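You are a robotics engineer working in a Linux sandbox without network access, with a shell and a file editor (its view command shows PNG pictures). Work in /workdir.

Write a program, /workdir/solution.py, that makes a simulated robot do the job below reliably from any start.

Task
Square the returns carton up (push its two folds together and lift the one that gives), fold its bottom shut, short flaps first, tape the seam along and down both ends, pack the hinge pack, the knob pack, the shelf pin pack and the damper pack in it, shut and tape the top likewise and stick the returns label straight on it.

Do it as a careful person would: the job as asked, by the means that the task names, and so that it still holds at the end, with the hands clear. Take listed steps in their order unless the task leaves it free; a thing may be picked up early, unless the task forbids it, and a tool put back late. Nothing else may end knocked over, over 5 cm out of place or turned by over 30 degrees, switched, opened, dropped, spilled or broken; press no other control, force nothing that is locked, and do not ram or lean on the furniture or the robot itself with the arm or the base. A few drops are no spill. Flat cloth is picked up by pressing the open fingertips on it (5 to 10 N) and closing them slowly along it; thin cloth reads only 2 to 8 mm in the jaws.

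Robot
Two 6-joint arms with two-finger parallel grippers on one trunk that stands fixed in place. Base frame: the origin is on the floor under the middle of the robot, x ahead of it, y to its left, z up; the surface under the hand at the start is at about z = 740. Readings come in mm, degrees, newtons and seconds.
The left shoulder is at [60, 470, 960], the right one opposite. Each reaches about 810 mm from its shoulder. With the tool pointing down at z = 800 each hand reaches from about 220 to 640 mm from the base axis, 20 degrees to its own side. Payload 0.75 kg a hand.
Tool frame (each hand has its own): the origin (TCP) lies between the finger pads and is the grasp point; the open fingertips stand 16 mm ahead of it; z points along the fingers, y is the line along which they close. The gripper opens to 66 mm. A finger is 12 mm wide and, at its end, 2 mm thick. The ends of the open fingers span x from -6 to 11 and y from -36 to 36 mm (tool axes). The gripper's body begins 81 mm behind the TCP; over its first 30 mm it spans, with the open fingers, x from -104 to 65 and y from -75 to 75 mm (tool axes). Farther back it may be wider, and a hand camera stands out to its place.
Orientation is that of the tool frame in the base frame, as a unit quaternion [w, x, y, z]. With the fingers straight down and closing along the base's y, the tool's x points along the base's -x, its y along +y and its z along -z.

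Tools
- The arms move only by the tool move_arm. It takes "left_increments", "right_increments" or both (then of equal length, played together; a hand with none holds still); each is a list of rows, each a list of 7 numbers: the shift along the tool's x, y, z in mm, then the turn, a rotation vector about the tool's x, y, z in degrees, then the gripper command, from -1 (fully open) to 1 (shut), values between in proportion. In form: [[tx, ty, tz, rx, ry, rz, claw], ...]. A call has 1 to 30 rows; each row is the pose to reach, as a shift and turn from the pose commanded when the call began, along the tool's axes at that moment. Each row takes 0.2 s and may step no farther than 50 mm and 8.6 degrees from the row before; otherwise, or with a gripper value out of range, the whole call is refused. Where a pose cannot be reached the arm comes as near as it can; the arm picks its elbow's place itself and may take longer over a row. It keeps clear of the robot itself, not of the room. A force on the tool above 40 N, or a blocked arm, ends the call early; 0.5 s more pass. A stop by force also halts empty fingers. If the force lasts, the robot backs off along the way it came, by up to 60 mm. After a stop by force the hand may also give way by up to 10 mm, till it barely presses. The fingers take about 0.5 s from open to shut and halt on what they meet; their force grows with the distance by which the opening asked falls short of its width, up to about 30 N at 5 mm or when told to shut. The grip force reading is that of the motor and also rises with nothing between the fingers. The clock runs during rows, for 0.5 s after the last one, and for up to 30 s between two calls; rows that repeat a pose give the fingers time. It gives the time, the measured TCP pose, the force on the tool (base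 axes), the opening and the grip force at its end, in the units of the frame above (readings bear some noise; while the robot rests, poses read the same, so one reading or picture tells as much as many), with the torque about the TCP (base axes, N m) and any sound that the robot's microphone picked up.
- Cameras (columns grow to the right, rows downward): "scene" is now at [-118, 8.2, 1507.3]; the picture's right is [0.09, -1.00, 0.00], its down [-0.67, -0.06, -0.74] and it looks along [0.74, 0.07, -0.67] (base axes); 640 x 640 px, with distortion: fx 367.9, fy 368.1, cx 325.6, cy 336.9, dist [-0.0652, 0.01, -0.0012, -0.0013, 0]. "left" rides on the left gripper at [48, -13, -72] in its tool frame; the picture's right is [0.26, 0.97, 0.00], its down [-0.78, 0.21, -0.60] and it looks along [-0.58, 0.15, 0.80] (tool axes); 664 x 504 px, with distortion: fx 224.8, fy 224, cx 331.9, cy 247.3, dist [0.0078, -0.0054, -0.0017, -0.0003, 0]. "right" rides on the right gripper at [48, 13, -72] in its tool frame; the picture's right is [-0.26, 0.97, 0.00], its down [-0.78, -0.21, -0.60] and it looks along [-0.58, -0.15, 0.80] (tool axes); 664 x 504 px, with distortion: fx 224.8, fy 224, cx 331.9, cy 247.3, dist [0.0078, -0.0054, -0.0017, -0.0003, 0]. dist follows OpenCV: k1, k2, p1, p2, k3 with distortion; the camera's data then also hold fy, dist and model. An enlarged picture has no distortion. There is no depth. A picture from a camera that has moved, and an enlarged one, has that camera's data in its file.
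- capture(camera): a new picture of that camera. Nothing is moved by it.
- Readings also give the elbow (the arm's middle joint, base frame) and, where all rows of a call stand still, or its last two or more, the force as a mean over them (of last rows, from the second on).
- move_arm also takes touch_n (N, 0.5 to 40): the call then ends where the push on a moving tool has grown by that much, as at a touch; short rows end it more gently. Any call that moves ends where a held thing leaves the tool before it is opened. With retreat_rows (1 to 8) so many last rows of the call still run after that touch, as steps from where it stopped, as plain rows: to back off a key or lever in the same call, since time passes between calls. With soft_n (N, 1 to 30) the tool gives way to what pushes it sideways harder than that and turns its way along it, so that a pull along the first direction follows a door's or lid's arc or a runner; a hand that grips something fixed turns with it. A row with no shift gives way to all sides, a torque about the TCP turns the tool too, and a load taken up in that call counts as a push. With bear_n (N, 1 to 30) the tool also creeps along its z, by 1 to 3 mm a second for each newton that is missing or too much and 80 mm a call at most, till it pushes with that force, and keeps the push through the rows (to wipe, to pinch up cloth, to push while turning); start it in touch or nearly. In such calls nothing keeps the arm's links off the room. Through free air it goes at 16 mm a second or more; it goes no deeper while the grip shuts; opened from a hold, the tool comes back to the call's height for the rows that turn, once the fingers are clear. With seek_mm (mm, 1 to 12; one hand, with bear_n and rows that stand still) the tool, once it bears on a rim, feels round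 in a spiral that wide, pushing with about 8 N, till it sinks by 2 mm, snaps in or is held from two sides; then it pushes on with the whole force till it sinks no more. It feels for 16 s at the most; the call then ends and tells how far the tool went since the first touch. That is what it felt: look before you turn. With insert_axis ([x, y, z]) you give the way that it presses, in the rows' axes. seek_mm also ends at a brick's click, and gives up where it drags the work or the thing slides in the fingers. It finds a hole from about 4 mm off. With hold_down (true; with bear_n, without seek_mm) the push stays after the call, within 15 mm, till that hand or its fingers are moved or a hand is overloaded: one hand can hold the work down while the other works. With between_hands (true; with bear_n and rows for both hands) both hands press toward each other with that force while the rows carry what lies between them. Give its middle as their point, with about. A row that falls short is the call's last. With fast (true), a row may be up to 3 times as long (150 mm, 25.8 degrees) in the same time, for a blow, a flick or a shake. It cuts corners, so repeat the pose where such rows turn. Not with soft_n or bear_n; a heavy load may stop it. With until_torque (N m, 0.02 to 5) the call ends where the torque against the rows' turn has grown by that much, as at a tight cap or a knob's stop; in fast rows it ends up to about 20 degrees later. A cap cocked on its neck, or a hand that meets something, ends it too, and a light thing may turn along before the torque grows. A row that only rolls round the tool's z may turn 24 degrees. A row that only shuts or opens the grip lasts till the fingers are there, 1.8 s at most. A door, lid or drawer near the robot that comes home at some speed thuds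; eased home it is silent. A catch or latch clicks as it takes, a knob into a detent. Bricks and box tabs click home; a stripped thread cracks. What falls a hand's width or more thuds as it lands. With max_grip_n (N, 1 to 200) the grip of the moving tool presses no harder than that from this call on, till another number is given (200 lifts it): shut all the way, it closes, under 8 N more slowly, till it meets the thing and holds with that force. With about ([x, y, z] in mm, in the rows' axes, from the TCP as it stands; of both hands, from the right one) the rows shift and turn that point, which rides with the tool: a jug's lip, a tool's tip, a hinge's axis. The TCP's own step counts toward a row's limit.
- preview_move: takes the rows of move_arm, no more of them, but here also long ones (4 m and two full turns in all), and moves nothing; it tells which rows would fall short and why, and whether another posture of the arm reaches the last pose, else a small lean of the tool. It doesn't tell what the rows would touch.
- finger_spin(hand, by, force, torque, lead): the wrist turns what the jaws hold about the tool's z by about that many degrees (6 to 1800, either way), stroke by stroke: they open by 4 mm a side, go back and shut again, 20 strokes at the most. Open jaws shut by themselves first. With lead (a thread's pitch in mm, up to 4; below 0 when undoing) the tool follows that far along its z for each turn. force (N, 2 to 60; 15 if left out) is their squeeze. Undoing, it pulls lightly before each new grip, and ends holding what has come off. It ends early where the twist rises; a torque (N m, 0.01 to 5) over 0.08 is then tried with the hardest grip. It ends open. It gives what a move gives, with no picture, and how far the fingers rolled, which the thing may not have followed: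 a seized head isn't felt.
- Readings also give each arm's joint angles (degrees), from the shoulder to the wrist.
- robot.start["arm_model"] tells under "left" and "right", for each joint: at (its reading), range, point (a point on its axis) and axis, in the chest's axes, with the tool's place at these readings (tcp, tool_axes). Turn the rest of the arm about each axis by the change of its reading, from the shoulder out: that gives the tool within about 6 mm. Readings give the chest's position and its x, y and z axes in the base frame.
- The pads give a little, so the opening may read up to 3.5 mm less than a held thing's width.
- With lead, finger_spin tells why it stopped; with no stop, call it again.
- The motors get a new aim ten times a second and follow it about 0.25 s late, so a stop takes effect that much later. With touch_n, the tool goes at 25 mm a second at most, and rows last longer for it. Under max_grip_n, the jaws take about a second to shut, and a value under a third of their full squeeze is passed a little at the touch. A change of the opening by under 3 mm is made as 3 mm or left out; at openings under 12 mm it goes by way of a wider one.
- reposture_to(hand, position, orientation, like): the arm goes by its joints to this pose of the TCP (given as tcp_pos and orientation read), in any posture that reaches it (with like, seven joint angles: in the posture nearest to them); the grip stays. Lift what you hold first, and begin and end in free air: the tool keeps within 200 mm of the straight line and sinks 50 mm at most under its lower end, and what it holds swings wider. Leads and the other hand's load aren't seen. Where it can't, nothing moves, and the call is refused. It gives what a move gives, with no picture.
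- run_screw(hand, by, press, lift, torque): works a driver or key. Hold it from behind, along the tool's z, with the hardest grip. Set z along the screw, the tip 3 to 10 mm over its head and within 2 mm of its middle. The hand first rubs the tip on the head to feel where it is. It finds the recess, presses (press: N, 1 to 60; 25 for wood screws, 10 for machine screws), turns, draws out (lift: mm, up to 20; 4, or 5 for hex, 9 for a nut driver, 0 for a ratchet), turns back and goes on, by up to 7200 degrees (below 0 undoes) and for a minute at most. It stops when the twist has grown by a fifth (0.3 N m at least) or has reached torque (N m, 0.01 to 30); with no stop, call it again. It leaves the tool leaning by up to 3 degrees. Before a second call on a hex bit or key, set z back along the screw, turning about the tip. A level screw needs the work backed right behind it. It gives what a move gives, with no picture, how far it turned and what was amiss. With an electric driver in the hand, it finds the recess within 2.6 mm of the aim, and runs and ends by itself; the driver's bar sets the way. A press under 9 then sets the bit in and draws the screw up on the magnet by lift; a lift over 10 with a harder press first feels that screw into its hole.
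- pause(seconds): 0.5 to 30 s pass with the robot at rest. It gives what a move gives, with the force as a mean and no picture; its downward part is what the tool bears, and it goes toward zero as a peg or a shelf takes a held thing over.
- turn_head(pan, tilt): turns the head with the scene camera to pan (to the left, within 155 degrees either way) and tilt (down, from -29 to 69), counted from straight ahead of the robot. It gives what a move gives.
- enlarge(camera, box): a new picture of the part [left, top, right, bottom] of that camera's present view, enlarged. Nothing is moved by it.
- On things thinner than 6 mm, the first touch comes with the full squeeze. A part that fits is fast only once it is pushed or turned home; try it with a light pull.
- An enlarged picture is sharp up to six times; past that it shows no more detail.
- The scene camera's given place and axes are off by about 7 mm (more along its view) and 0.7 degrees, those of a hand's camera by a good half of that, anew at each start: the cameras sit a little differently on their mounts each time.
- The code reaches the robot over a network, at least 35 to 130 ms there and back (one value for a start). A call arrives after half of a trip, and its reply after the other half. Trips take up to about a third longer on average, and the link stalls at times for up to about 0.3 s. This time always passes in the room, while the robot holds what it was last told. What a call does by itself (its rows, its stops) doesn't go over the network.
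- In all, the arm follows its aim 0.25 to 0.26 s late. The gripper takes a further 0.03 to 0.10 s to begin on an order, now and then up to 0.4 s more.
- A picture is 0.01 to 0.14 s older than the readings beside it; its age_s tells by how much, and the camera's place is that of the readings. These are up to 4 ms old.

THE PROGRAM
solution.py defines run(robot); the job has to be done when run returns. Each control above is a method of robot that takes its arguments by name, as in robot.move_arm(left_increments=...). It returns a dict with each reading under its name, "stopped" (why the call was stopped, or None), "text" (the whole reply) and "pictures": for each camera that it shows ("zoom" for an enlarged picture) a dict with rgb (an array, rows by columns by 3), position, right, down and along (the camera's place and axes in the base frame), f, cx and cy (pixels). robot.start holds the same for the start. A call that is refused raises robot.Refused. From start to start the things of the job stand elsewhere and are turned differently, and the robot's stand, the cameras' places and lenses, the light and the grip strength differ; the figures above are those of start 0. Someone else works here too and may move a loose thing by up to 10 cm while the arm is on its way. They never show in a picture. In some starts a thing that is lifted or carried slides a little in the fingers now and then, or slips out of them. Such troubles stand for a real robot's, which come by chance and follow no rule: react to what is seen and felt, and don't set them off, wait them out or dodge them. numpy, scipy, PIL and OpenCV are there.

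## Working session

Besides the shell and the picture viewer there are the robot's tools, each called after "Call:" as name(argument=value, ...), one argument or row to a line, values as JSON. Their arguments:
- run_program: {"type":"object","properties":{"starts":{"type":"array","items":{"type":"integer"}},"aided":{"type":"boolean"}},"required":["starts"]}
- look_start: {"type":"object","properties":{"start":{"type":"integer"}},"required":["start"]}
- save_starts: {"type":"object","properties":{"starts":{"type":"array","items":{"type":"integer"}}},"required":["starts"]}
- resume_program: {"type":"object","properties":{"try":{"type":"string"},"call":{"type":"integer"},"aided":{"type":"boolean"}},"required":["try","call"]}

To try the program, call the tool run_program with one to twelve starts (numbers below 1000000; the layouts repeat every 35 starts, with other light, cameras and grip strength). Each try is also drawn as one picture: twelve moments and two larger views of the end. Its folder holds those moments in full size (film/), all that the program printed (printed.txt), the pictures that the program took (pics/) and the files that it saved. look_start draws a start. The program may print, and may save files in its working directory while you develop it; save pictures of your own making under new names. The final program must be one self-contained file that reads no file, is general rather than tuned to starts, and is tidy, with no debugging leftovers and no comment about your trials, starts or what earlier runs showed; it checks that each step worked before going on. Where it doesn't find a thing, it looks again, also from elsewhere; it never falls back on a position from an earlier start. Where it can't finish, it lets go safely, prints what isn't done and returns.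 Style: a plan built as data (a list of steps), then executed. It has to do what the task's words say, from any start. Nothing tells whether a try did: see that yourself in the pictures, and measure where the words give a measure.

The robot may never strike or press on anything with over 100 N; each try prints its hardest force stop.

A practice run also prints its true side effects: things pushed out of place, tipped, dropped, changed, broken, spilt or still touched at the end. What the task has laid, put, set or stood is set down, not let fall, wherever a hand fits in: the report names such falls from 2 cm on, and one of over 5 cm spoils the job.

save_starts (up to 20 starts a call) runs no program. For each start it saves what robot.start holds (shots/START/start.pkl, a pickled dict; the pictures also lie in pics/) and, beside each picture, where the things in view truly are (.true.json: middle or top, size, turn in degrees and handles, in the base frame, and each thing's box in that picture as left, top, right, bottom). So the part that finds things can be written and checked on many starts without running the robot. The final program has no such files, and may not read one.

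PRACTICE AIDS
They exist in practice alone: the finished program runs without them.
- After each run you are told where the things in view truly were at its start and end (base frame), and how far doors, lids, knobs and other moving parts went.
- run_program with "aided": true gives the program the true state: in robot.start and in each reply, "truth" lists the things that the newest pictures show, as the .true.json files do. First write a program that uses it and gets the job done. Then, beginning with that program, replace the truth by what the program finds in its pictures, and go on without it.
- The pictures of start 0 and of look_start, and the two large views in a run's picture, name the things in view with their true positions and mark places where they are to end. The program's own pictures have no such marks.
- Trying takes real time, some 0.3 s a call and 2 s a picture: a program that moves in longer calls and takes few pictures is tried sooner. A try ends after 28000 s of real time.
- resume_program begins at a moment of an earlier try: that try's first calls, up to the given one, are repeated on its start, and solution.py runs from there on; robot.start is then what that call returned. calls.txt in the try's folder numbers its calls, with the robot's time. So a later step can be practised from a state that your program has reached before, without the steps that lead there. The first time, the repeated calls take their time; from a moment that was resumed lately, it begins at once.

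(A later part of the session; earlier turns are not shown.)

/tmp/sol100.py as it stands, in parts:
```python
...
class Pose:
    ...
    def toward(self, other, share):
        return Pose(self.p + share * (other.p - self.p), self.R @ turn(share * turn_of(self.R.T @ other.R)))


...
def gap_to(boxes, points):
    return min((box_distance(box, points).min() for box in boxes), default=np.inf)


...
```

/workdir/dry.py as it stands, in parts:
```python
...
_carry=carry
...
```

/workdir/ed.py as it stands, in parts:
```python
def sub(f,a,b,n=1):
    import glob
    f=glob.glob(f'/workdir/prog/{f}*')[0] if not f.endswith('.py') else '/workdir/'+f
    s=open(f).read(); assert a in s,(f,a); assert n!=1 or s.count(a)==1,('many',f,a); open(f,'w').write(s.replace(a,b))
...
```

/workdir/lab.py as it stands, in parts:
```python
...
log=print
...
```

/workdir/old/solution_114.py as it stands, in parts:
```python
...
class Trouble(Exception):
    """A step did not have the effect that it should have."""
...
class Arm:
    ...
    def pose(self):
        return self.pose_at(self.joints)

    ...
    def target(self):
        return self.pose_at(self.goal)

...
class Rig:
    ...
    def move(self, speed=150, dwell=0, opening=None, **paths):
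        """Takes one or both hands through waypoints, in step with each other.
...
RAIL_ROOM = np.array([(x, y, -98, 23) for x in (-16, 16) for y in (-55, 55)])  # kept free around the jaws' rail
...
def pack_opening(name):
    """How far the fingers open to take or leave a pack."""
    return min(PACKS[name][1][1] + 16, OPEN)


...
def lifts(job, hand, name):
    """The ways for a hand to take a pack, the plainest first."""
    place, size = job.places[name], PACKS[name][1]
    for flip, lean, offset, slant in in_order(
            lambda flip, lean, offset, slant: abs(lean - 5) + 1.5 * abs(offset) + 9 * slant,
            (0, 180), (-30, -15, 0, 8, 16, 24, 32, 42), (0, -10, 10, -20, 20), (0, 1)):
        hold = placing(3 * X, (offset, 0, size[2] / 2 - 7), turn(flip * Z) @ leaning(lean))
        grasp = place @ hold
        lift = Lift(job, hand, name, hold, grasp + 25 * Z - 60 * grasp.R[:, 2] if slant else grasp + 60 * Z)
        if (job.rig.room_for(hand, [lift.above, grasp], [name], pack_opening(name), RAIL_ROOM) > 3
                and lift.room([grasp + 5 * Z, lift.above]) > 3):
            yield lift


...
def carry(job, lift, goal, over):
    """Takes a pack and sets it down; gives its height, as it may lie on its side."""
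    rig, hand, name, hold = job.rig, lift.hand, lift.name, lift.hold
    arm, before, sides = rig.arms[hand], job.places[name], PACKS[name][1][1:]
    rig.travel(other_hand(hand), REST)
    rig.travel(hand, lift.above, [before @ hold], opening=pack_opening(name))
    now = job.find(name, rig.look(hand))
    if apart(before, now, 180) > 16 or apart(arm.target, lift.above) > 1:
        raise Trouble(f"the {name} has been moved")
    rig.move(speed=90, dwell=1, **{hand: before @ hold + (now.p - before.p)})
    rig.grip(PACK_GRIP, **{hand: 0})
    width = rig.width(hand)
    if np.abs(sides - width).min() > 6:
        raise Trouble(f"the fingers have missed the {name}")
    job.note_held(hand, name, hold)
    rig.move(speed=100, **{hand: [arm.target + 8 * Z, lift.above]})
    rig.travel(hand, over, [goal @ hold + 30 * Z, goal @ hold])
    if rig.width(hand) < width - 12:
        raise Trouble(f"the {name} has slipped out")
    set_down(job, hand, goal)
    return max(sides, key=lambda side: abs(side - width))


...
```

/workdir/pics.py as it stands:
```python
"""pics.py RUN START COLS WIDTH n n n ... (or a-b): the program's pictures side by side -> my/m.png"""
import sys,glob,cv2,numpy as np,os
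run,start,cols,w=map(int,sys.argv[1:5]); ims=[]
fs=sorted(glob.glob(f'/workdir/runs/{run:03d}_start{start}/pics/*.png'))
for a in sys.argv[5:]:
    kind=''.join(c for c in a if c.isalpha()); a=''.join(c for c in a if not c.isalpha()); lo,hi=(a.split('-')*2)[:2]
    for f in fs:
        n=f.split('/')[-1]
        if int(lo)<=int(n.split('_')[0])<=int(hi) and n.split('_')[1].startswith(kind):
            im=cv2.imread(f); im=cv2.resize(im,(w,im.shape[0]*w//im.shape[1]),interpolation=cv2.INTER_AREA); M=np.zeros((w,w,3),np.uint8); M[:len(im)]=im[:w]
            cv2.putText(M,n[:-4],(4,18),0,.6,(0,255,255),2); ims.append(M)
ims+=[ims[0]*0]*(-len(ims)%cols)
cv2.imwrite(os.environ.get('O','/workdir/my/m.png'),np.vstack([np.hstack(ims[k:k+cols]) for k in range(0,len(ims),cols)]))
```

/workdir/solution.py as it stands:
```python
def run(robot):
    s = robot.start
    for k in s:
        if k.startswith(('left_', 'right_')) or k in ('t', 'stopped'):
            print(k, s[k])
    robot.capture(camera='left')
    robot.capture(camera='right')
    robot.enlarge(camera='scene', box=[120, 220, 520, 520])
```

Call:
resume_program(
  try="114_start336",
  call=323,
)

```text
start 336: the program ran to its end; ended at 700 s after 3 calls; force stops 0; side effects: none; picture: runs/117_start336/film.png
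truly, at the start (base frame, mm): returns carton middle [486.0, -243.0, 742.0], turned -83.0 degrees; hinge pack middle [342.0, 124.0, 759.0], turned 56.0 degrees; returns carton inside top [442.0, -249.0, 828.0], turned -83.0 degrees; knob pack middle [416.0, 272.0, 758.0], turned -34.0 degrees; shelf pin pack middle [391.0, -52.0, 755.0], turned -128.0 degrees; damper pack middle [479.0, 49.0, 756.0], turned -91.0 degrees; returns label middle [563.0, 122.0, 815.0], turned -91.0 degrees; returns carton left bottom flap middle [392.0, -220.0, 749.0], turned to 0.0 degrees (shut 90.0, open 0.0); returns carton front bottom flap middle [393.0, -256.0, 742.0], turned to 0.0 degrees (shut 90.0, open 0.0); returns carton left wall middle [481.0, -209.0, 749.0], turned to 2.0 degrees (shut 90.0, open 0.0); returns carton back bottom flap middle [415.0, -424.0, 752.0], turned to 0.0 degrees (shut 90.0, open 0.0); label feeder middle [589.0, 121.0, 777.0], turned -91.0 degrees; returns carton back wall middle [508.0, -412.0, 752.0], turned to 178.0 degrees (shut 90.0, open 0.0); returns carton left top flap middle [571.0, -197.0, 749.0], turned to 0.0 degrees (shut 90.0, open 0.0); returns carton front top flap middle [579.0, -231.0, 742.0], turned to 0.0 degrees (shut 90.0, open 0.0); returns carton back top flap middle [601.0, -400.0, 752.0], turned to 0.0 degrees (shut 90.0, open 0.0)
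truly, at the end (base frame, mm): returns carton middle [478.0, -31.0, 792.0], turned -91.0 degrees; hinge pack middle [338.0, 359.0, 759.0], turned -92.0 degrees; knob pack middle [416.0, 272.0, 758.0], turned -34.0 degrees; shelf pin pack middle [338.0, 215.0, 755.0], turned -180.0 degrees; damper pack middle [503.0, 305.0, 756.0], turned 135.0 degrees; returns label middle [563.0, 122.0, 815.0], turned -91.0 degrees; returns carton left wall middle [392.0, 88.0, 792.0], turned to 87.7 degrees (shut 90.0, open 0.0); returns carton left top flap middle [392.0, 88.0, 882.0], turned to 0.0 degrees (shut 90.0, open 0.0); returns carton left bottom flap middle [394.0, 45.0, 746.0], turned to 89.9 degrees (shut 90.0, open 0.0); returns carton back wall middle [304.0, -36.0, 792.0], turned to 92.3 degrees (shut 90.0, open 0.0); returns carton back bottom flap middle [348.0, -37.0, 742.0], turned to 90.2 degrees (shut 90.0, open 0.0); label feeder middle [589.0, 121.0, 777.0], turned -91.0 degrees; returns carton back top flap middle [304.0, -36.0, 886.0], turned to 0.0 degrees (shut 90.0, open 0.0); returns carton front bottom flap middle [435.0, -31.0, 742.0], turned to 90.1 degrees (shut 90.0, open 0.0); returns carton front top flap middle [478.0, -31.0, 886.0], turned to 0.3 degrees (shut 90.0, open 0.0); returns carton right top flap middle [390.0, -156.0, 882.0], turned to -0.0 degrees (shut 90.0, open 0.0)
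truly, parts that move: returns carton left bottom flap turns from 90 (shut) to 0 (open) degrees: 0 at the start, 0 to 103.7 on the way, 89.9 at the end; returns carton front bottom flap turns from 90 (shut) to 0 (open) degrees: 0 at the start, -0.8 to 90.3 on the way, 90.1 at the end; returns carton left wall turns from 90 (shut) to 0 (open) degrees: 2 at the start, 2 to 118.4 on the way, 87.7 at the end; returns carton back bottom flap turns from 90 (shut) to 0 (open) degrees: 0 at the start, -0.9 to 90.3 on the way, 90.2 at the end; returns carton back wall turns from 90 (shut) to 0 (open) degrees: 178 at the start, 61.6 to 178 on the way, 92.3 at the end; returns carton left top flap turns from 90 (shut) to 0 (open) degrees: 0 at the start, 0 to 0 on the way, 0 at the end; returns carton front top flap turns from 90 (shut) to 0 (open) degrees: 0 at the start, -3.2 to 12.2 on the way, 0.3 at the end; returns carton back top flap turns from 90 (shut) to 0 (open) degrees: 0 at the start, -8.6 to 5.2 on the way, 0 at the end
stopped None
t 699.5
left_tcp_pos [293.9, 296.4, 770.0]
left_orientation [-0.002, 0.715, 0.699, 0.008]
left_ft_force [1.3, -1.3, 3.8]
left_ft_torque [0.1, 0.08, -0.03]
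left_gripper_width 66.0
left_grip_force 0.1
left_joint angles [37.2, 16.7, 0.0, 133.7, -2.0, 29.8, -52.4]
left_elbow [174.2, 384.0, 1230.1]
right_tcp_pos [369.5, -470.8, 1121.3]
right_orientation [0.087, 0.0, 0.996, -0.001]
right_ft_force [1.0, 0.5, -2.4]
right_ft_torque [0.04, -0.05, 0.0]
right_gripper_width 65.8
right_grip_force 0.1
right_joint angles [-0.1, -15.0, 0.0, 94.8, -0.1, 90.2, -0.2]
right_elbow [40.0, -470.0, 1265.0]
```

```bash
cd /workdir && cp old/solution_114.py solution.py && O=/workdir/my/c337.png python3 pics.py 116 337 3 500 1-999 && O=/workdir/my/c336.png python3 pics.py 117 336 3 500 1-999 && python3 -c "
import cv2,numpy as np
cv2.imwrite('my/c33x.png',np.vstack([cv2.imread('my/c337.png'),cv2.imread('my/c336.png')]))"; ls prog; cat dry.py | head -80; cat ed.py; cat build.py
```

```text
00_geometry.py
10_arm.py
20_vision.py
30_things.py
40_rig.py
50_job.py
60_carry.py
70_carton.py
80_tape.py
90_plan.py
"""kinematic dry run of the plan with faked sight; usage: dry.py start..."""
import os,sys,json,glob,pickle,shutil,subprocess,re
if len(sys.argv)!=2 or sys.argv[1]=='all':
    from concurrent.futures import ThreadPoolExecutor as T
    for out in T(2).map(lambda n:subprocess.run([sys.executable,__file__,str(n)],capture_output=True,text=True,env={**os.environ,'OMP_NUM_THREADS':'1'}),range(35) if sys.argv[1]=='all' else sys.argv[1:]): print((out.stdout+out.stderr[-600:]).strip())
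    sys.exit()
N=int(sys.argv[1]); D=f'/tmp/dry{N}'; shutil.rmtree(D,ignore_errors=True); os.makedirs(D); os.chdir(D)
DRY=True; STATE=None; UNTIL=int(os.environ.get('U',99))
exec(open('/workdir/lab.py').read().replace('log=print\n',''))
exec(compile(open('/workdir/dev/p.py').read(),'/workdir/dev/p.py','exec'))
def print(*a): log('PRINT',*a); os.environ.get('V') and log(traceback.format_exc()[-900:].replace('Traceback',''))
ATTEMPTS=1
S0=pickle.load(open(f'/workdir/shots/{N}/start.pkl','rb')); L0=layout_of(N); V0=View(S0['pictures']['scene'])
L0['tape gun']=L0['tape gun'] or find_on_table(V0,**LOOKS['tape gun'])
class Fake:
    class Refused(Exception): pass
    def __init__(s):
        s.A={h:Arm(h) for h in HANDS}; s.t=0
        s.q={h:np.delete(S0[h+'_joint angles'],2) for h in HANDS}; s.w={h:66 for h in HANDS}; s.start=s.reply()
    def reply(s,**k):
        r=dict(t=s.t,stopped=None,text='',**k)
        for h in HANDS:
            q=s.q[h]+s.A[h].lag(s.q[h],np.zeros(6)) if 'RIG' not in globals() else RIG.arms[h].goal
            P=s.A[h].nominal(q); w=s.w[h]
            if 'JOB' in globals():
                for n,Q in JOB.places.items():
                    if n!='label' and (JOB.held.get(h,[0])[0]==n or norm(Q@(vec(-182,31,0) if n=='tape gun' else 10*Z)-RIG.arms[h].target.p)<27): w=max(w,22 if n=='tape gun' else PACKS[n][1][1])
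            r.update({h+'_tcp_pos':P.p,h+'_orientation':np.roll(Rotation.from_matrix(P.R).as_quat(),1),h+'_joint angles':np.insert(q,2,0),h+'_gripper_width':round(w),h+'_ft_force':[0,0,0],h+'_ft_torque':[0,0,0],h+'_grip_force':0})
        return r
    def go(s,h,P,near):
        Q=s.A[h].nominal_postures(P); assert Q,('out of reach',h,P.p)
        q=min(Q,key=lambda q:abs(q-near).sum())
        if abs(q[4])<5 and abs(s.q[h][4])>=5 and np.any(RIG.arms[h].effort): log(f'    !! #{SPY.n} {h} singular')
        s.q[h]=q
    def reposture_to(s,hand,position,orientation,like):
        s.go(hand,Pose(position,Rotation.from_quat(np.roll(orientation,-1)).as_matrix()),np.delete(like,2)); s.t+=1; return s.reply()
    def move_arm(s,**k):
        for h in HANDS:
            P=s.A[h].nominal(s.q[h]); last=P; rows=k.get(h+'_increments',[]); assert len(rows)<=30
            for row in rows:
                n=P.nudged(row[:6]); assert norm(n.p-last.p)<50 and norm(turn_of(last.R.T@n.R))<8.6,'row too long'; last=n
                s.go(h,n,s.q[h]); s.w[h]=(1-row[6])*33
            if rows: T=.2*len(rows)+.7
        s.t+=T; return s.reply()
    def pause(s,**k): s.t+=k.get('seconds',1); return s.reply()
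    turn_head=pause
class FakeView:
    def shows(s,c,p): return np.ones(len(p),bool)
    def silhouette(s,shape): return np.ones((50,50),bool)
    def agreement(s,*a): return 1
    def mask(s,c): return np.ones((50,50))
def _look(s,*a,**k): s.last_view=FakeView(); return s.last_view
Rig.look=_look
Job.find=lambda s,name,*v,**k: s.note(name,s.places.get(name) or L0[name])
def _see(s,*g,**k):
    if s.carton is None: return s.note_carton(Carton(L0['carton'],FLAT))
    f=sys._getframe(1)
    if f.f_code.co_name=='see_lying_carton': f=f.f_back
    if f.f_code.co_name=='draw_near' and 'left' in f.f_locals: g=[s.carton.but(pose=Pose(f.f_locals['goal'].p,(f.f_locals['goal'] if TWO else s.carton.pose).R))]
    C=s.note_carton((g or [s.carton])[0]); pts=np.vstack([p@(np.array([(x,0,z) for x in np.linspace(-.5,.5,9) for z in (-.5,0,.5)])*z) for p,z in C.plates])
    for n,b in s.rig.obstacles.items():
        if n not in ('table','carton') and n not in s.packed and getattr(s,'step',0)>2 and gap_to(b,pts)<10: log(f'    !! #0 carton near {n}: {gap_to(b,pts):.0f}')
    return C
Job.see_carton=_see; Carton.fitted=lambda s,v:s
_lf=leaflet_in
leaflet_in=lambda v:[(Pose((min(L0['tape gun'].p[0]+165,800)+105,-300,TABLE+150)),(200,760,300))]
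def calibrate(job,*a):
    r=np.random.default_rng(N+int(os.environ.get('S',0)))
    for arm in job.rig.arms.values(): arm.error=r.normal(size=12)*vec(.5,.5,.5,2.5,1.5,1.5,3,3,2,.2,.2,.4)
feel_level=lambda rig,hand,pose:(rig.move(**{hand:pose}),0)[1]
see_gun_in_hand=lambda job: job.note_held('right','tape gun',gun_hold(48))
see_label=lambda job,near: near
see_taped_carton=lambda job: job.see_carton(Carton(job.carton.rolled(0).pose,180-job.carton.corner,lower=90) if job.carton.tilt>170 else job.carton)
_sw=swing_over
def swing_over(job,hands,poses,force):
    loc=job.carton.pose.inverse@np.vstack([p@(np.array([(x,0,z) for x in np.linspace(-.5,.5,9) for z in (-.5,0,.5)])*z) for p,z in job.carton.plates])
    pts=np.vstack([(P+25*Z)@loc for P in poses])
    for n,b in job.rig.obstacles.items():
        if n not in ('table','carton') and gap_to(b,pts)<22: log(f'    !! #0 swing near {n}: {gap_to(b,pts):.0f}')
    _sw(job,hands,poses,force)
def sub(f,a,b,n=1):
    import glob
    f=glob.glob(f'/workdir/prog/{f}*')[0] if not f.endswith('.py') else '/workdir/'+f
    s=open(f).read(); assert a in s,(f,a); assert n!=1 or s.count(a)==1,('many',f,a); open(f,'w').write(s.replace(a,b))
def between(f,a,z,b):
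    """replaces from a up to (not including) z"""
    import glob
    f=glob.glob(f'/workdir/prog/{f}*')[0] if not f.endswith('.py') else '/workdir/'+f
    s=open(f).read(); i=s.index(a); j=s.index(z,i+1) if z else len(s); open(f,'w').write(s[:i]+b+s[j:])
"""build.py            -> final solution
   build.py EXP [RUN:start:MARK[:UNTIL] ...] -> development solution"""
import sys,glob,base64,zlib,pickletools,os
src='\n\n'.join(open(f).read() for f in sorted(glob.glob('/workdir/prog/*.py')))
if len(sys.argv)>1:
    state=[]
    for a in sys.argv[2:]:
        r=a.split(':'); d=glob.glob(f'/workdir/runs/{int(r[0]):03d}_start{r[1]}')[0]
        raw=open(f'{d}/mark_{r[2]}.pkl','rb').read(); state.append((base64.b64encode(zlib.compress(raw)),int(r[3]) if len(r)>3 else 99))
        print('try',d.split('/')[-1],'call',next(a for o,a,_ in pickletools.genops(raw) if o.name.startswith('BININT')))
    src+=open('/workdir/dev/harness.py').read()+f'\nSTATE={state!r}\nUNTIL={os.environ.get("U",99)}\n'+''.join(open(f'/workdir/dev/{e}.py').read() for e in sys.argv[1].split('+'))
compile(src,'solution.py','exec')
open(os.environ.get('OUT','/workdir/solution.py'),'w').write(src)
```

View /workdir/my/c33x.png

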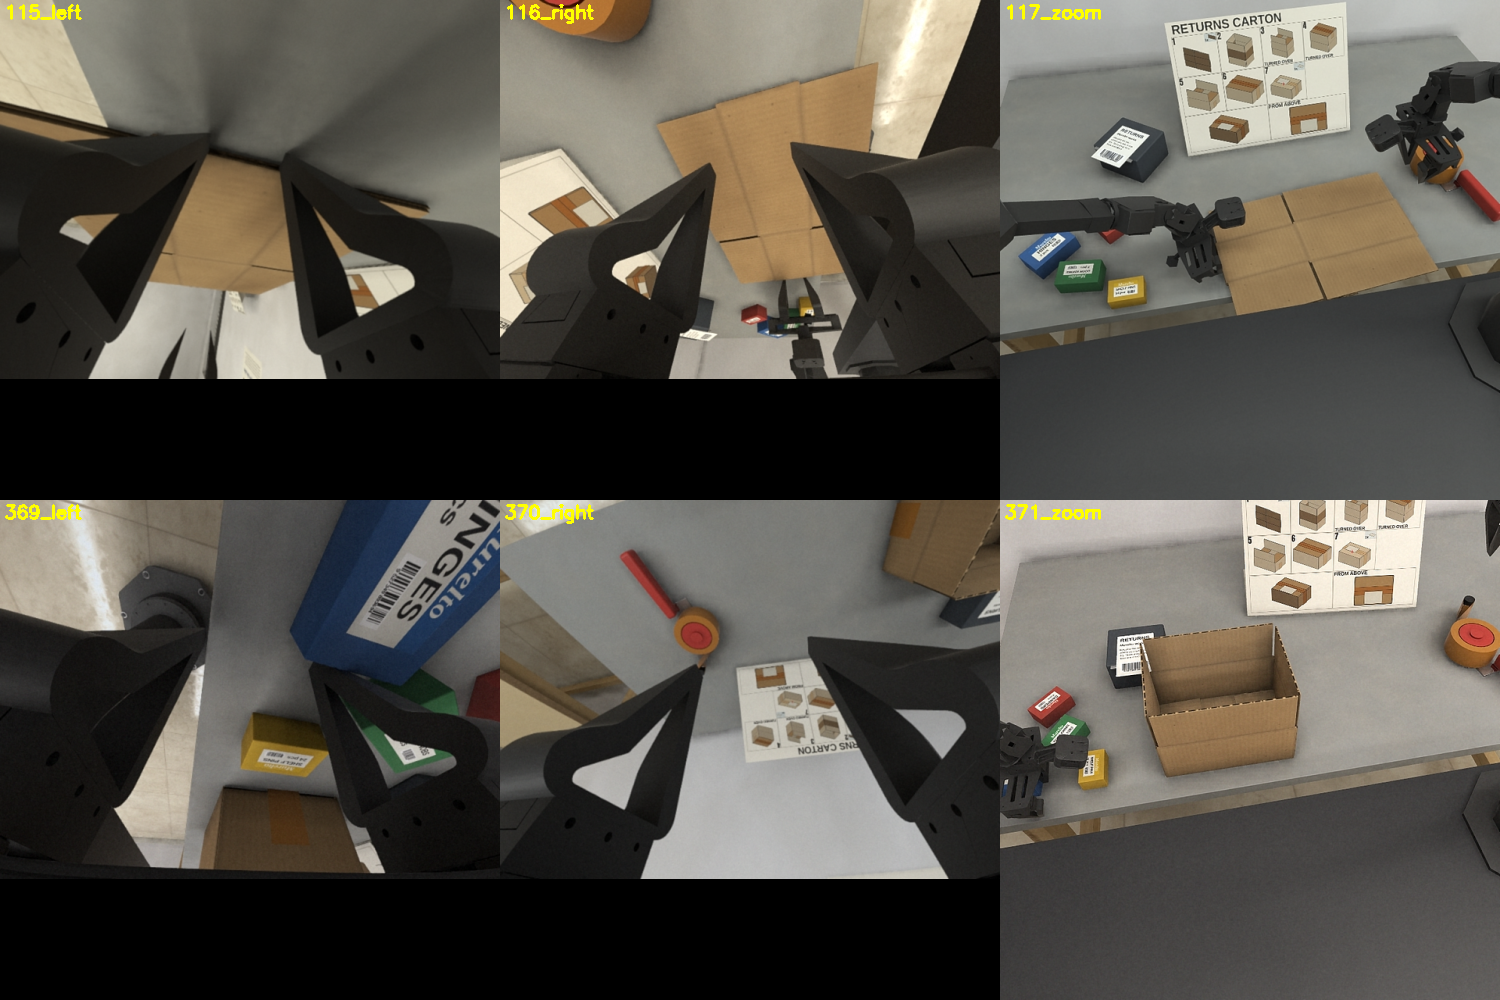

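```bash
cd /workdir && sed -n 80,140p dry.py; cat dev/p.py | head -90; sed -n 595,612p solution.py; sed -n 1110,1118p solution.py; sed -n 1306,1346p solution.py; nproc
```

```text
    _sw(job,hands,poses,force)
_carry=carry
def carry(job,lift,*a): log('CARRY',lift.hand,lift.name,lift.hold.p,a[-2].p); return _carry(job,lift,*a)
_drag=drag
def drag(rig,*a,**k): globals()['TWO']=len(k)>1; log('DRAG',*[(h,w[0].p,w[1].p) for h,w in k.items()]); _drag(rig,*a,**k)
if os.environ.get('M'):
    _r=np.random.default_rng(N*100+int(os.environ.get('S',0))); _when=[_r.integers(0,2)]; ATTEMPTS=2
    for k in PACKS: L0[k]=L0[k]+np.r_[_r.normal(size=2)*4,0]
    def shake(job,name):
        _when[0]-=1
        if _when[0]==-1:
            for _ in range(200):
                a=_r.uniform(0,360); P=job.places[name].slid((*(_r.uniform(40,100)*vec(cos(a),sin(a))),_r.normal()*8))
                if gap_to(others_than(job,name),footprint(name,P))>8 and 240<P.p[0]<640 and P.p[1]<400 and min(norm((P.p-a.shoulder)[:2]) for a in job.rig.arms.values())<680: break
            job.note(name,P); raise Trouble('MOVED')
    _c2=carry; _p2=plan_drag
    def carry(job,lift,*a): shake(job,lift.name); return _c2(job,lift,*a)
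    def plan_drag(job,name): w=_p2(job,name); w and shake(job,name); return w
    PLAN[2:13]=[('x',lambda job:job.note_carton(Carton(job.spots['bench']+np.r_[_r.normal(size=2)*5+(5,0),0],92,lower=90)))]*11; UNTIL=17
    _pr=print
    def print(*a):
        if 'MOVED' not in a[0]: _pr(*a); pickle.dump((0,JOB),open('stuck.pkl','wb'))
import signal
def _alarm(*a): raise Trouble('slow')
signal.signal(signal.SIGALRM,_alarm); signal.alarm(70)
run(Fake())
L=open('log.txt').read()
if os.environ.get('V'): builtins.print(L)
else:
    W={}; step=0
    for l in L.split('Traceback')[0].split('\n'):
        if l.startswith('-'): step=l[1:].split()[0]
        if '!!' in l:
            t=re.sub(r'\s*!! #\d+ ','',l); key=(step,re.sub(r'-?[\d.]+','',t)); v=[float(x) for x in re.findall(r'-?[\d.]+',t)]
            W[key]=(max if 'strain' in t else min)(W.get(key,v),v)
    builtins.print(N,'c%d'%L.count('CARRY')+'d%d'%L.count('DRAG'),*[f"{s}:{k.replace(' near','').replace(' pack','').replace(':','').replace('left','L').replace('right','R').strip()}{v[0] if v else ''};" for (s,k),v in W.items()],*[l for l in L.split('\n') if l.startswith(('PRINT','END'))],L[len(L.split('Traceback')[0]):].strip().split('\n')[-1][-200:])
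def print(*a):
    log('PRINT', *a); builtins.print(*a)
    if sys.exc_info()[1] and not isinstance(sys.exc_info()[1], Trouble): log(traceback.format_exc()[-1500:])
def fresh(): return {k: SPY.truth[k] for k in getattr(SPY, 'fresh', [])}
def true_place(name, T):
    k = {'tape gun': 'red tape gun', 'label': 'returns label'}.get(name, name)
    if k not in T: return None
    P = Pose(T[k]['centre'], turn((T[k]['yaw'] + 90 * (name == 'label')) * Z))
    return P @ Pose((141.5, -50, 0)) if name == 'tape gun' else P
def brief(P): return f'({P.p[0]:.0f},{P.p[1]:.0f},{P.yaw:.0f})'
def delta(A, B): return f'err({A.p[0] - B.p[0]:.1f},{A.p[1] - B.p[1]:.1f},{wrap(A.yaw - B.yaw, 180):.1f})'
def ints(a): return ','.join(f'{x:.0f}' for x in a)
if 'DRY' not in globals():
    _look = Rig.look
    def look(s, camera='scene', at=None, span=500):
        v = _look(s, camera, at, span); v.n = SPY.n
        ok, png = cv2.imencode('.png', v.rgb)
        with open('views.pkl', 'ab') as f: pickle.dump((SPY.n, camera, {**SPY.picture, 'rgb': png, 'balance': v.balance}, v.pose, {h: (a.joints, a.pose) for h, a in s.arms.items()}, fresh()), f)
        return v
    Rig.look = look
    _find = Job.find
    def find(s, name, *views):
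        P = _find(s, name, *views); Q = true_place(name, SPY.truth)
        if s.rig.left.camera: log(f'  #{SPY.n} {name} {brief(P)}', Q and delta(P, Q) + '?' * (true_place(name, fresh()) is None))
        return P
    Job.find = find
    _see = Job.see_carton
    def see(s, *g, **k):
        n0 = SPY.n; g = g or (s.carton,)
        with open('sees.pkl', 'ab') as f: pickle.dump((n0, g, k.get('hands', ())), f)
        C = _see(s, *g, **k); Q = carton_truth(fresh(), C.pose.yaw) if fresh() else None
        if s.rig.left.camera: log(f'  #{SPY.n} carton {brief(C.pose)} c{C.corner:.0f} [{ints(C.upper)}]', Q and f'{delta(C.pose, Q.pose)} c{Q.corner:.0f} [{ints(Q.upper)}]' + (f' TILT {Q.tilt:.0f}' if getattr(Q, 'tilt', 0) > 2 else ''))
        return C
    Job.see_carton = see
    _cal = calibrate
    def calibrate(job, *a):
        t = time.process_time(); _cal(job, *a); log(f'  cal {time.process_time() - t:.0f}s head', job.rig.head_error, *[f'\n   {h} {a.error} {a.camera.p}' for h, a in job.rig.arms.items()])
    _feel = feel_level
    def feel_level(rig, hand, pose):
        h = _feel(rig, hand, pose); log(f'  #{SPY.n} feel {hand} {h:.1f}'); return h
    _gun = see_gun_in_hand
    def see_gun_in_hand(job):
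        _gun(job); h = job.held['right'][1]; d = gun_hold(48).inverse @ h; g = SPY.truth.get('red tape gun'); G = job.rig.right.pose @ h.inverse
        log(f'  #{SPY.n} hold', d.p, turn_of(d.R), 'w', job.rig.width('right'), *(('err', G @ vec(-141.5, 50, 0) - g['centre'], G @ vec(-235, 32, 0) - g['handles'][0]) if g else ()))
    _lab = see_label
    def see_label(job, near):
        P = _lab(job, near); Q = true_place('label', fresh()); log(f'  #{SPY.n} label', P and delta(P, near), 'true', P and Q and delta(P, Q)); return P
    _chk = Job.check_carton
    def chk(s):
        try: _chk(s)
        finally: a = s.rig.last_view.agreement(s.carton.shape, 'brown'); a < .86 and log(f'  #{SPY.n} agree {a:.2f}')
    Job.check_carton = chk
    _mv = Rig.move
    def mv(s, *a, **k):
        h0 = len(s.heard); _mv(s, *a, **k); g = SPY.truth.get('red tape gun')
        if g and sys._getframe(1).f_code.co_name in ('stroke', 'run_gun') and s.right.effort.any() and 'right' in k:
            pose, hold = JOB.carton.pose, JOB.held['right'][1]; CT = carton_truth(SPY.truth if true_carton(fresh()) is None else fresh(), pose.yaw).pose; P = s.right.pose; G = pose.inverse @ P @ hold.inverse
            c, h = CT.inverse @ g['centre'] - G @ vec(-141.5, 50, 0), CT.inverse @ g['handles'][0] - G @ vec(-235, 32, 0)
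            F, M = np.array(s.readings['right_ft_force']), np.array(s.readings['right_ft_torque'])
            f1 = (np.cross(P.p - s.right.shoulder, F) / 1000 + M)[2] / (np.cross((P @ hold.inverse).p - s.right.shoulder, pose.R[:, 0])[2] / 1000)
            log(f"    ~{SPY.n} read {ints(G.p)} true {ints(G.p + c + 1.5 * (c - h))} t{g['tilt']} Fz{F[2]:.0f} F1 {f1:.1f} w{s.width('right')} {s.heard[h0:]}")
    Rig.move = mv
def experiment(job, rig):
    for i, step in enumerate(PLAN):
        if getattr(job, 'step', 0) <= i < UNTIL:
            log(f'-{i} {step[0]} #{SPY.n} t{SPY.t:.0f}')
            pickle.dump((SPY.n, JOB), open(f'mark_{i}.pkl', 'wb'))
            if not carry_out(job, *step): log('GAVE UP'); return
            job.step = i + 1
    pickle.dump((SPY.n, JOB), open(f'mark_{job.step}.pkl', 'wb')); log(f'END #{SPY.n} t{SPY.t:.0f}')

    @property
    def plates(self):
        """Walls and flaps as boxes."""
        slant = vec(cos(self.corner), sin(self.corner), 0)
        folds = [(a * LENGTH * X + b * WIDTH * slant) / 2 for a, b in ((-1, -1), (1, -1), (1, 1), (-1, 1))]
        plates = []
        for k, (start, end) in enumerate(zip(folds, folds[1:] + folds[:1])):
            wall = self.pose @ Pose((start + end) / 2, turn(angle_of(*(end - start)[:2]) * Z)) @ Pose(-Y * CARD / 2)
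            length, height = norm(end - start), HEIGHT - 2 * CARD * (k % 2)
            plates.append((wall, (length, CARD, height)))
            for up, fold in ((1, self.upper[k]), (-1, self.lower)):
                hinge = wall @ Pose(up * Z * height / 2, turn(-up * fold * X))
                plates.append((hinge @ Pose(up * Z * FLAP / 2), (length - 6, CARD, FLAP)))
        return plates

    @property
    def shape(self):
ENDS = {"left": -1, "right": 1}  # the end of the carton at which each hand works
PILES = {  # for each pack: where it goes along the carton, and the pack under it
    "hinge pack": (-46, None), "knob pack": (55, None),
    "shelf pin pack": (-40, "hinge pack"), "damper pack": (53, "knob pack"),
}
PACK_GRIP = 15
RAIL_ROOM = np.array([(x, y, -98, 23) for x in (-16, 16) for y in (-55, 55)])  # kept free around the jaws' rail


def park(job, names):
    """Carries one of these packs out of the work area, makes room for it there, or brings it nearer to the left arm."""
    ready = [name for name in names if next(lifts(job, "left", name), None)]
    neighbours = [name for name in PACKS if name not in (*names, *job.parked, *job.packed)
                  and (ready or gap_to(job.rig.obstacles[name], footprint(names[0], job.places[names[0]])) < 30)]
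    for name in ready + neighbours:
        goals = free_places(job, name, range(295, 520, 15), range(305, 140, -15), (-90, -45, 0), work_area(job))
        way = plan_carry(job, "left", name, goals, 60)
        if way:
            carry(job, *way)
            job.parked.add(name)
            return job.find(name, job.rig.look("left"))
    for name in names:
        goals = free_places(job, name, range(280, 420, 20), range(120, -1, -20), (20, 55, 90))
        way = plan_carry(job, "right", name, [goal for goal in goals if apart(goal, job.places[name], 1) > 50], 60)
        if way:
            carry(job, *way)
            return job.find(name, job.rig.look("right"))
        way = plan_drag(job, name)
        if way:
            return slide_pack(job, name, *way)
    raise Unreachable(f"there is no way to move the {names[0]} aside")


def make_room(job):
    """Moves the packs that lie where the carton is to go, or where they could not be fetched from then."""
    for _ in range(4 * len(PACKS)):
        job.rig.rest()
        view, carton = job.rig.look("scene", *TABLE_PARTS[0]), job.carton
        for name in PACKS:
            job.find(name, view)
        job.note_carton(Carton(job.spots["bench"], lower=90))
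        names = [name for name in PACKS if gap_to(work_area(job), footprint(name, job.places[name])) < 0
                 or name not in job.parked and not next(lifts(job, "left", name), None)]
        job.note_carton(carton)
        if not names:
            return
        park(job, sorted(names, key=lambda name: -job.places[name].p[1]))
    raise Trouble("packs still lie in the way")


2
```

```bash
cd /workdir && python3 - <<'E'
from ed import *
sub('dry.py',"def carry(job,lift,*a): log('CARRY',lift.hand,lift.name,lift.hold.p,a[-2].p); return _carry(job,lift,*a)",
"""def carry(job,lift,*a):
    g=job.places[lift.name]@lift.hold; H=np.array([lift.above.toward(g,s)@vec(-79,0,-106) for s in np.linspace(0,1,9)])
    d=gap_to([b for n,B in job.rig.obstacles.items() if n!=lift.name for b in B],H)
    d<46 and log(f'    !! #0 HOUSING {d:.0f}')
    log('CARRY',lift.hand,lift.name,lift.hold.p,a[-2].p); return _carry(job,lift,*a)""")
E
head -30 lab.py | cut -c1-160; time python3 dry.py all > my/dry_before.txt; cut -c1-250 my/dry_before.txt
```

```text
import glob as _g
for _f in sorted(_g.glob('/workdir/prog/*.py'))+['/workdir/dev/harness.py']: exec(compile(open(_f).read(),_f,'exec'))
log=print
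def rd(n): return _g.glob(f'/workdir/runs/{n:03d}_*')[0] if isinstance(n,int) else f'/workdir/runs/{n[0]:03d}_start{n[1]}'
def ld(n,name): return pickle.load(open(f'{rd(n)}/{name}.pkl','rb'))
def calls(n):
    out=[]
    with open(rd(n)+'/calls.pkl','rb') as f:
        while True:
            try: out.append(pickle.load(f))
            except EOFError: return out
def ldview(n,name):
    p,pose,arms,T=ld(n,name); v=View(p); v.pose=pose; return v,arms,T
def sheet(ims,cols,w=None,out='/workdir/my/m.png'):
    if w: ims=[cv2.resize(i,(w,int(i.shape[0]*w/i.shape[1])),interpolation=cv2.INTER_AREA) for i in ims]
    W=max(i.shape[1] for i in ims);H=max(i.shape[0] for i in ims)
    M=np.zeros((H*((len(ims)+cols-1)//cols),W*cols,3),np.uint8)
    for k,i in enumerate(ims): M[(k//cols)*H:(k//cols)*H+i.shape[0],(k%cols)*W:(k%cols)*W+i.shape[1]]=i
    Image.fromarray(M).save(out)
def sketch(im,view,shape,col=(0,255,0)):
    for solid in shape:
        cv2.polylines(im,[cv2.convexHull(np.round(np.clip(view.pixels(solid),-5000,5000)*8).astype(np.int32))],True,col,1,cv2.LINE_AA,3)
    return im
def truth_of(n):
    T={}
    for f in _g.glob(f'/workdir/shots/{n}/pics/*.true.json'):
        d=json.load(open(f)); d=d if isinstance(d,list) else d.get('things',d)
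        for t in d: T[t['name']]=t
    return T
def layout_of(n):
0 c6d1 END #467 t1294
1 c6d1 END #462 t1270
2 c7d2 END #489 t1388
3 c8d1 END #485 t1327
4 c6d1 16:HOUSING38.0; END #466 t1274
5 c8d4 END #513 t1426
6 c6d0 END #455 t1248
7 c7d3 END #489 t1353
8 c6d2 END #471 t1310
9 c6d1 16:HOUSING43.0; END #470 t1300
10 c9d2 END #497 t1369
11 c7d3 END #488 t1352
12 c7d1 END #471 t1291
13 c6d1 END #468 t1297
14 c5d0 END #459 t1299
15 c8d2 END #490 t1350
16 c5d0 14:HOUSING45.0; END #447 t1235
17 c7d1 13:swing label20.0; END #470 t1294
18 c8d1 16:HOUSING41.0; END #484 t1324
19 c7d1 4:swing stand11.0; END #481 t1352
20 c7d2 END #482 t1327
21 c8d3 15:HOUSING40.0; END #491 t1342
22 c8d0 4:swing stand11.0; END #477 t1321
23 c7d2 4:swing stand12.0; END #489 t1372
24 c5d1 4:swing stand22.0; END #453 t1248
25 c6d2 17:HOUSING43.0; END #470 t1287
26 c6d2 END #474 t1317
27 c7d1 END #481 t1356
28 c6d1 END #468 t1300
29 c6d0 END #462 t1287
30 c6d1 END #462 t1268
31 c7d2 END #481 t1340
32 c6d1 4:swing stand20.0; 15:HOUSING35.0; END #463 t1270
33 c8d1 END #487 t1341
34 c7d1 END #475 t1314
real	4m21.952s
user	8m30.863s
sys	0m3.422s
```

```bash
cd /workdir && grep -n "RAIL_ROOM" prog/*.py | cut -c1-60; python3 - <<'E'
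from ed import *
sub('60',"RAIL_ROOM = np.array([(x, y, -98, 23) for x in (-16, 16) for y in (-55, 55)])  # kept free around the jaws' rail",
"""HAND_ROOM = np.array([(-79, 0, -106, 44),  # balls that are kept free around the gripper's housing and its rail
                      *((x, y, -98, 23) for x in (-16, 16) for y in (-55, 55))])""")
sub('60',"pack_opening(name), RAIL_ROOM)","pack_opening(name), HAND_ROOM)")
sub('60',"""    rig.move(speed=90, dwell=1, **{hand: before @ hold + (now.p - before.p)})
""","""    rig.move(speed=90, dwell=1, **{hand: before @ hold + (now.p - before.p)})
    if arm.pose.p[2] > arm.target.p[2] + 15:
        raise Trouble(f"the {hand} hand has come down on something")
""")
E
python3 build.py && diff old/solution_114.py solution.py; time python3 dry.py all > my/dry_after.txt; cut -c1-250 my/dry_after.txt
```

```text
prog/60_carry.py:9:RAIL_ROOM = np.array([(x, y, -98, 23) for
prog/60_carry.py:87:        if (job.rig.room_for(hand, [lift
1116c1116,1117
< RAIL_ROOM = np.array([(x, y, -98, 23) for x in (-16, 16) for y in (-55, 55)])  # kept free around the jaws' rail
---
> HAND_ROOM = np.array([(-79, 0, -106, 44),  # balls that are kept free around the gripper's housing and its rail
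>                       *((x, y, -98, 23) for x in (-16, 16) for y in (-55, 55))])
1194c1195
<         if (job.rig.room_for(hand, [lift.above, grasp], [name], pack_opening(name), RAIL_ROOM) > 3
---
>         if (job.rig.room_for(hand, [lift.above, grasp], [name], pack_opening(name), HAND_ROOM) > 3
1219a1221,1222
>     if arm.pose.p[2] > arm.target.p[2] + 15:
>         raise Trouble(f"the {hand} hand has come down on something")
0 c6d1 END #467 t1294
1 c6d1 END #462 t1270
2 c7d2 END #489 t1388
3 c8d1 END #485 t1327
4 c7d1 END #475 t1298
5 c8d4 END #513 t1426
6 c6d0 END #455 t1248
7 c7d3 END #489 t1353
8 c6d2 END #471 t1310
9 c5d2 END #466 t1294
10 c9d2 END #497 t1369
11 c7d3 END #488 t1352
12 c7d1 END #471 t1291
13 c6d1 END #468 t1297
14 c5d0 END #459 t1299
15 c8d2 END #490 t1350
16 c5d0 END #449 t1242
17 c7d1 13:swing label20.0; END #470 t1294
18 c8d1 END #484 t1325
19 c7d1 4:swing stand11.0; END #481 t1352
20 c7d2 END #482 t1327
21 c8d3 END #491 t1346
22 c8d0 4:swing stand11.0; END #477 t1321
23 c7d2 4:swing stand12.0; END #489 t1372
24 c5d1 4:swing stand22.0; END #453 t1248
25 c6d2 END #470 t1287
26 c6d2 END #474 t1317
27 c7d1 END #481 t1356
28 c6d1 END #468 t1300
29 c6d0 END #462 t1287
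30 c6d1 END #462 t1268
31 c7d2 END #481 t1340
32 c6d1 4:swing stand20.0; END #463 t1272
33 c8d1 END #487 t1341
34 c7d1 END #475 t1314
real	4m37.665s
user	8m52.304s
sys	0m3.762s
```

```bash
cd /workdir && for s in 1 2 3; do M=1 S=$s python3 dry.py all > my/dry_m$s.txt; echo "seed $s: $(grep -c END my/dry_m$s.txt) of 35"; grep -E -v "END" my/dry_m$s.txt | cut -c1-260; grep -E "PRINT.*END" my/dry_m$s.txt | cut -c1-260; done
```

```text
seed 1: 35 of 35
seed 2: 35 of 35
seed 3: 35 of 35
```

Call:
run_program(
  starts=[339],
)

```text
start 339: the program ran to its end; ended at 1191 s after 534 calls; force stops 0; side effects: none; picture: runs/118_start339/film.png
truly, at the start (base frame, mm): returns carton middle [358.0, -131.0, 742.0], turned -85.0 degrees; hinge pack middle [489.0, 161.0, 759.0], turned 171.0 degrees; returns carton inside top [313.0, -135.0, 828.0], turned -85.0 degrees; knob pack middle [352.0, 173.0, 758.0], turned 129.0 degrees; shelf pin pack middle [400.0, 43.0, 755.0], turned -95.0 degrees; damper pack middle [505.0, 301.0, 756.0], turned 153.0 degrees; returns label middle [622.0, 116.0, 815.0], turned -116.0 degrees; returns carton left wall middle [355.0, -96.0, 749.0], turned to 2.0 degrees (shut 90.0, open 0.0); returns carton left bottom flap middle [265.0, -104.0, 749.0], turned to 0.0 degrees (shut 90.0, open 0.0); returns carton front bottom flap middle [264.0, -139.0, 742.0], turned to 0.0 degrees (shut 90.0, open 0.0); returns carton left top flap middle [444.0, -89.0, 749.0], turned to 0.0 degrees (shut 90.0, open 0.0); returns carton front top flap middle [451.0, -123.0, 742.0], turned to 0.0 degrees (shut 90.0, open 0.0); returns carton back wall middle [372.0, -301.0, 752.0], turned to 178.0 degrees (shut 90.0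, open 0.0); returns carton back bottom flap middle [278.0, -308.0, 752.0], turned to 0.0 degrees (shut 90.0, open 0.0); label feeder middle [645.0, 104.0, 777.0], turned -116.0 degrees; returns carton back top flap middle [465.0, -293.0, 752.0], turned to 0.0 degrees (shut 90.0, open 0.0)
truly, at the end (base frame, mm): returns carton middle [447.0, -68.0, 792.0], turned -35.0 degrees; returns label middle [423.0, -107.0, 845.0], turned -125.0 degrees; red tape gun middle [467.0, -577.0, 769.0], turned 10.0 degrees; returns carton back top flap middle [377.0, -179.0, 843.0], turned to 90.1 degrees (shut 90.0, open 0.0); returns carton right top flap middle [463.0, -188.0, 839.0], turned to 90.0 degrees (shut 90.0, open 0.0); returns carton back wall middle [352.0, -214.0, 792.0], turned to 92.3 degrees (shut 90.0, open 0.0); returns carton right wall middle [499.0, -212.0, 792.0], turned to 87.7 degrees (shut 90.0, open 0.0)
truly, parts that move: returns carton left wall turns from 90 (shut) to 0 (open) degrees: 2 at the start, 2 to 116.8 on the way, 87.7 at the end; returns carton left bottom flap turns from 90 (shut) to 0 (open) degrees: 0 at the start, 0 to 103.6 on the way, 89.7 at the end; returns carton front bottom flap turns from 90 (shut) to 0 (open) degrees: 0 at the start, -1.4 to 90.3 on the way, 90 at the end; returns carton left top flap turns from 90 (shut) to 0 (open) degrees: 0 at the start, 0 to 104.6 on the way, 90 at the end; returns carton front top flap turns from 90 (shut) to 0 (open) degrees: 0 at the start, 0 to 90.3 on the way, 90.3 at the end; returns carton back wall turns from 90 (shut) to 0 (open) degrees: 178 at the start, 63.2 to 178 on the way, 92.3 at the end; returns carton back bottom flap turns from 90 (shut) to 0 (open) degrees: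 0 at the start, -1.3 to 90.3 on the way, 90 at the end; returns carton back top flap turns from 90 (shut) to 0 (open) degrees: 0 at the start, -1.8 to 90.3 on the way, 90.1 at the end
pack the hinge pack: a move ended early (stopped in row 5 (left hand): the held thing left the tool; the commanded pose is now the measured one)
Done.
```

```bash
cd /workdir && cp solution.py old/solution_119.py && cp -r prog old/prog_119 && awk 'length>120' solution.py | wc -l; for n in 343 344 347 350 352 354 359 366 368 371 374 375; do ls -d runs/*_start$n 2>/dev/null; done
```

```text
0
```

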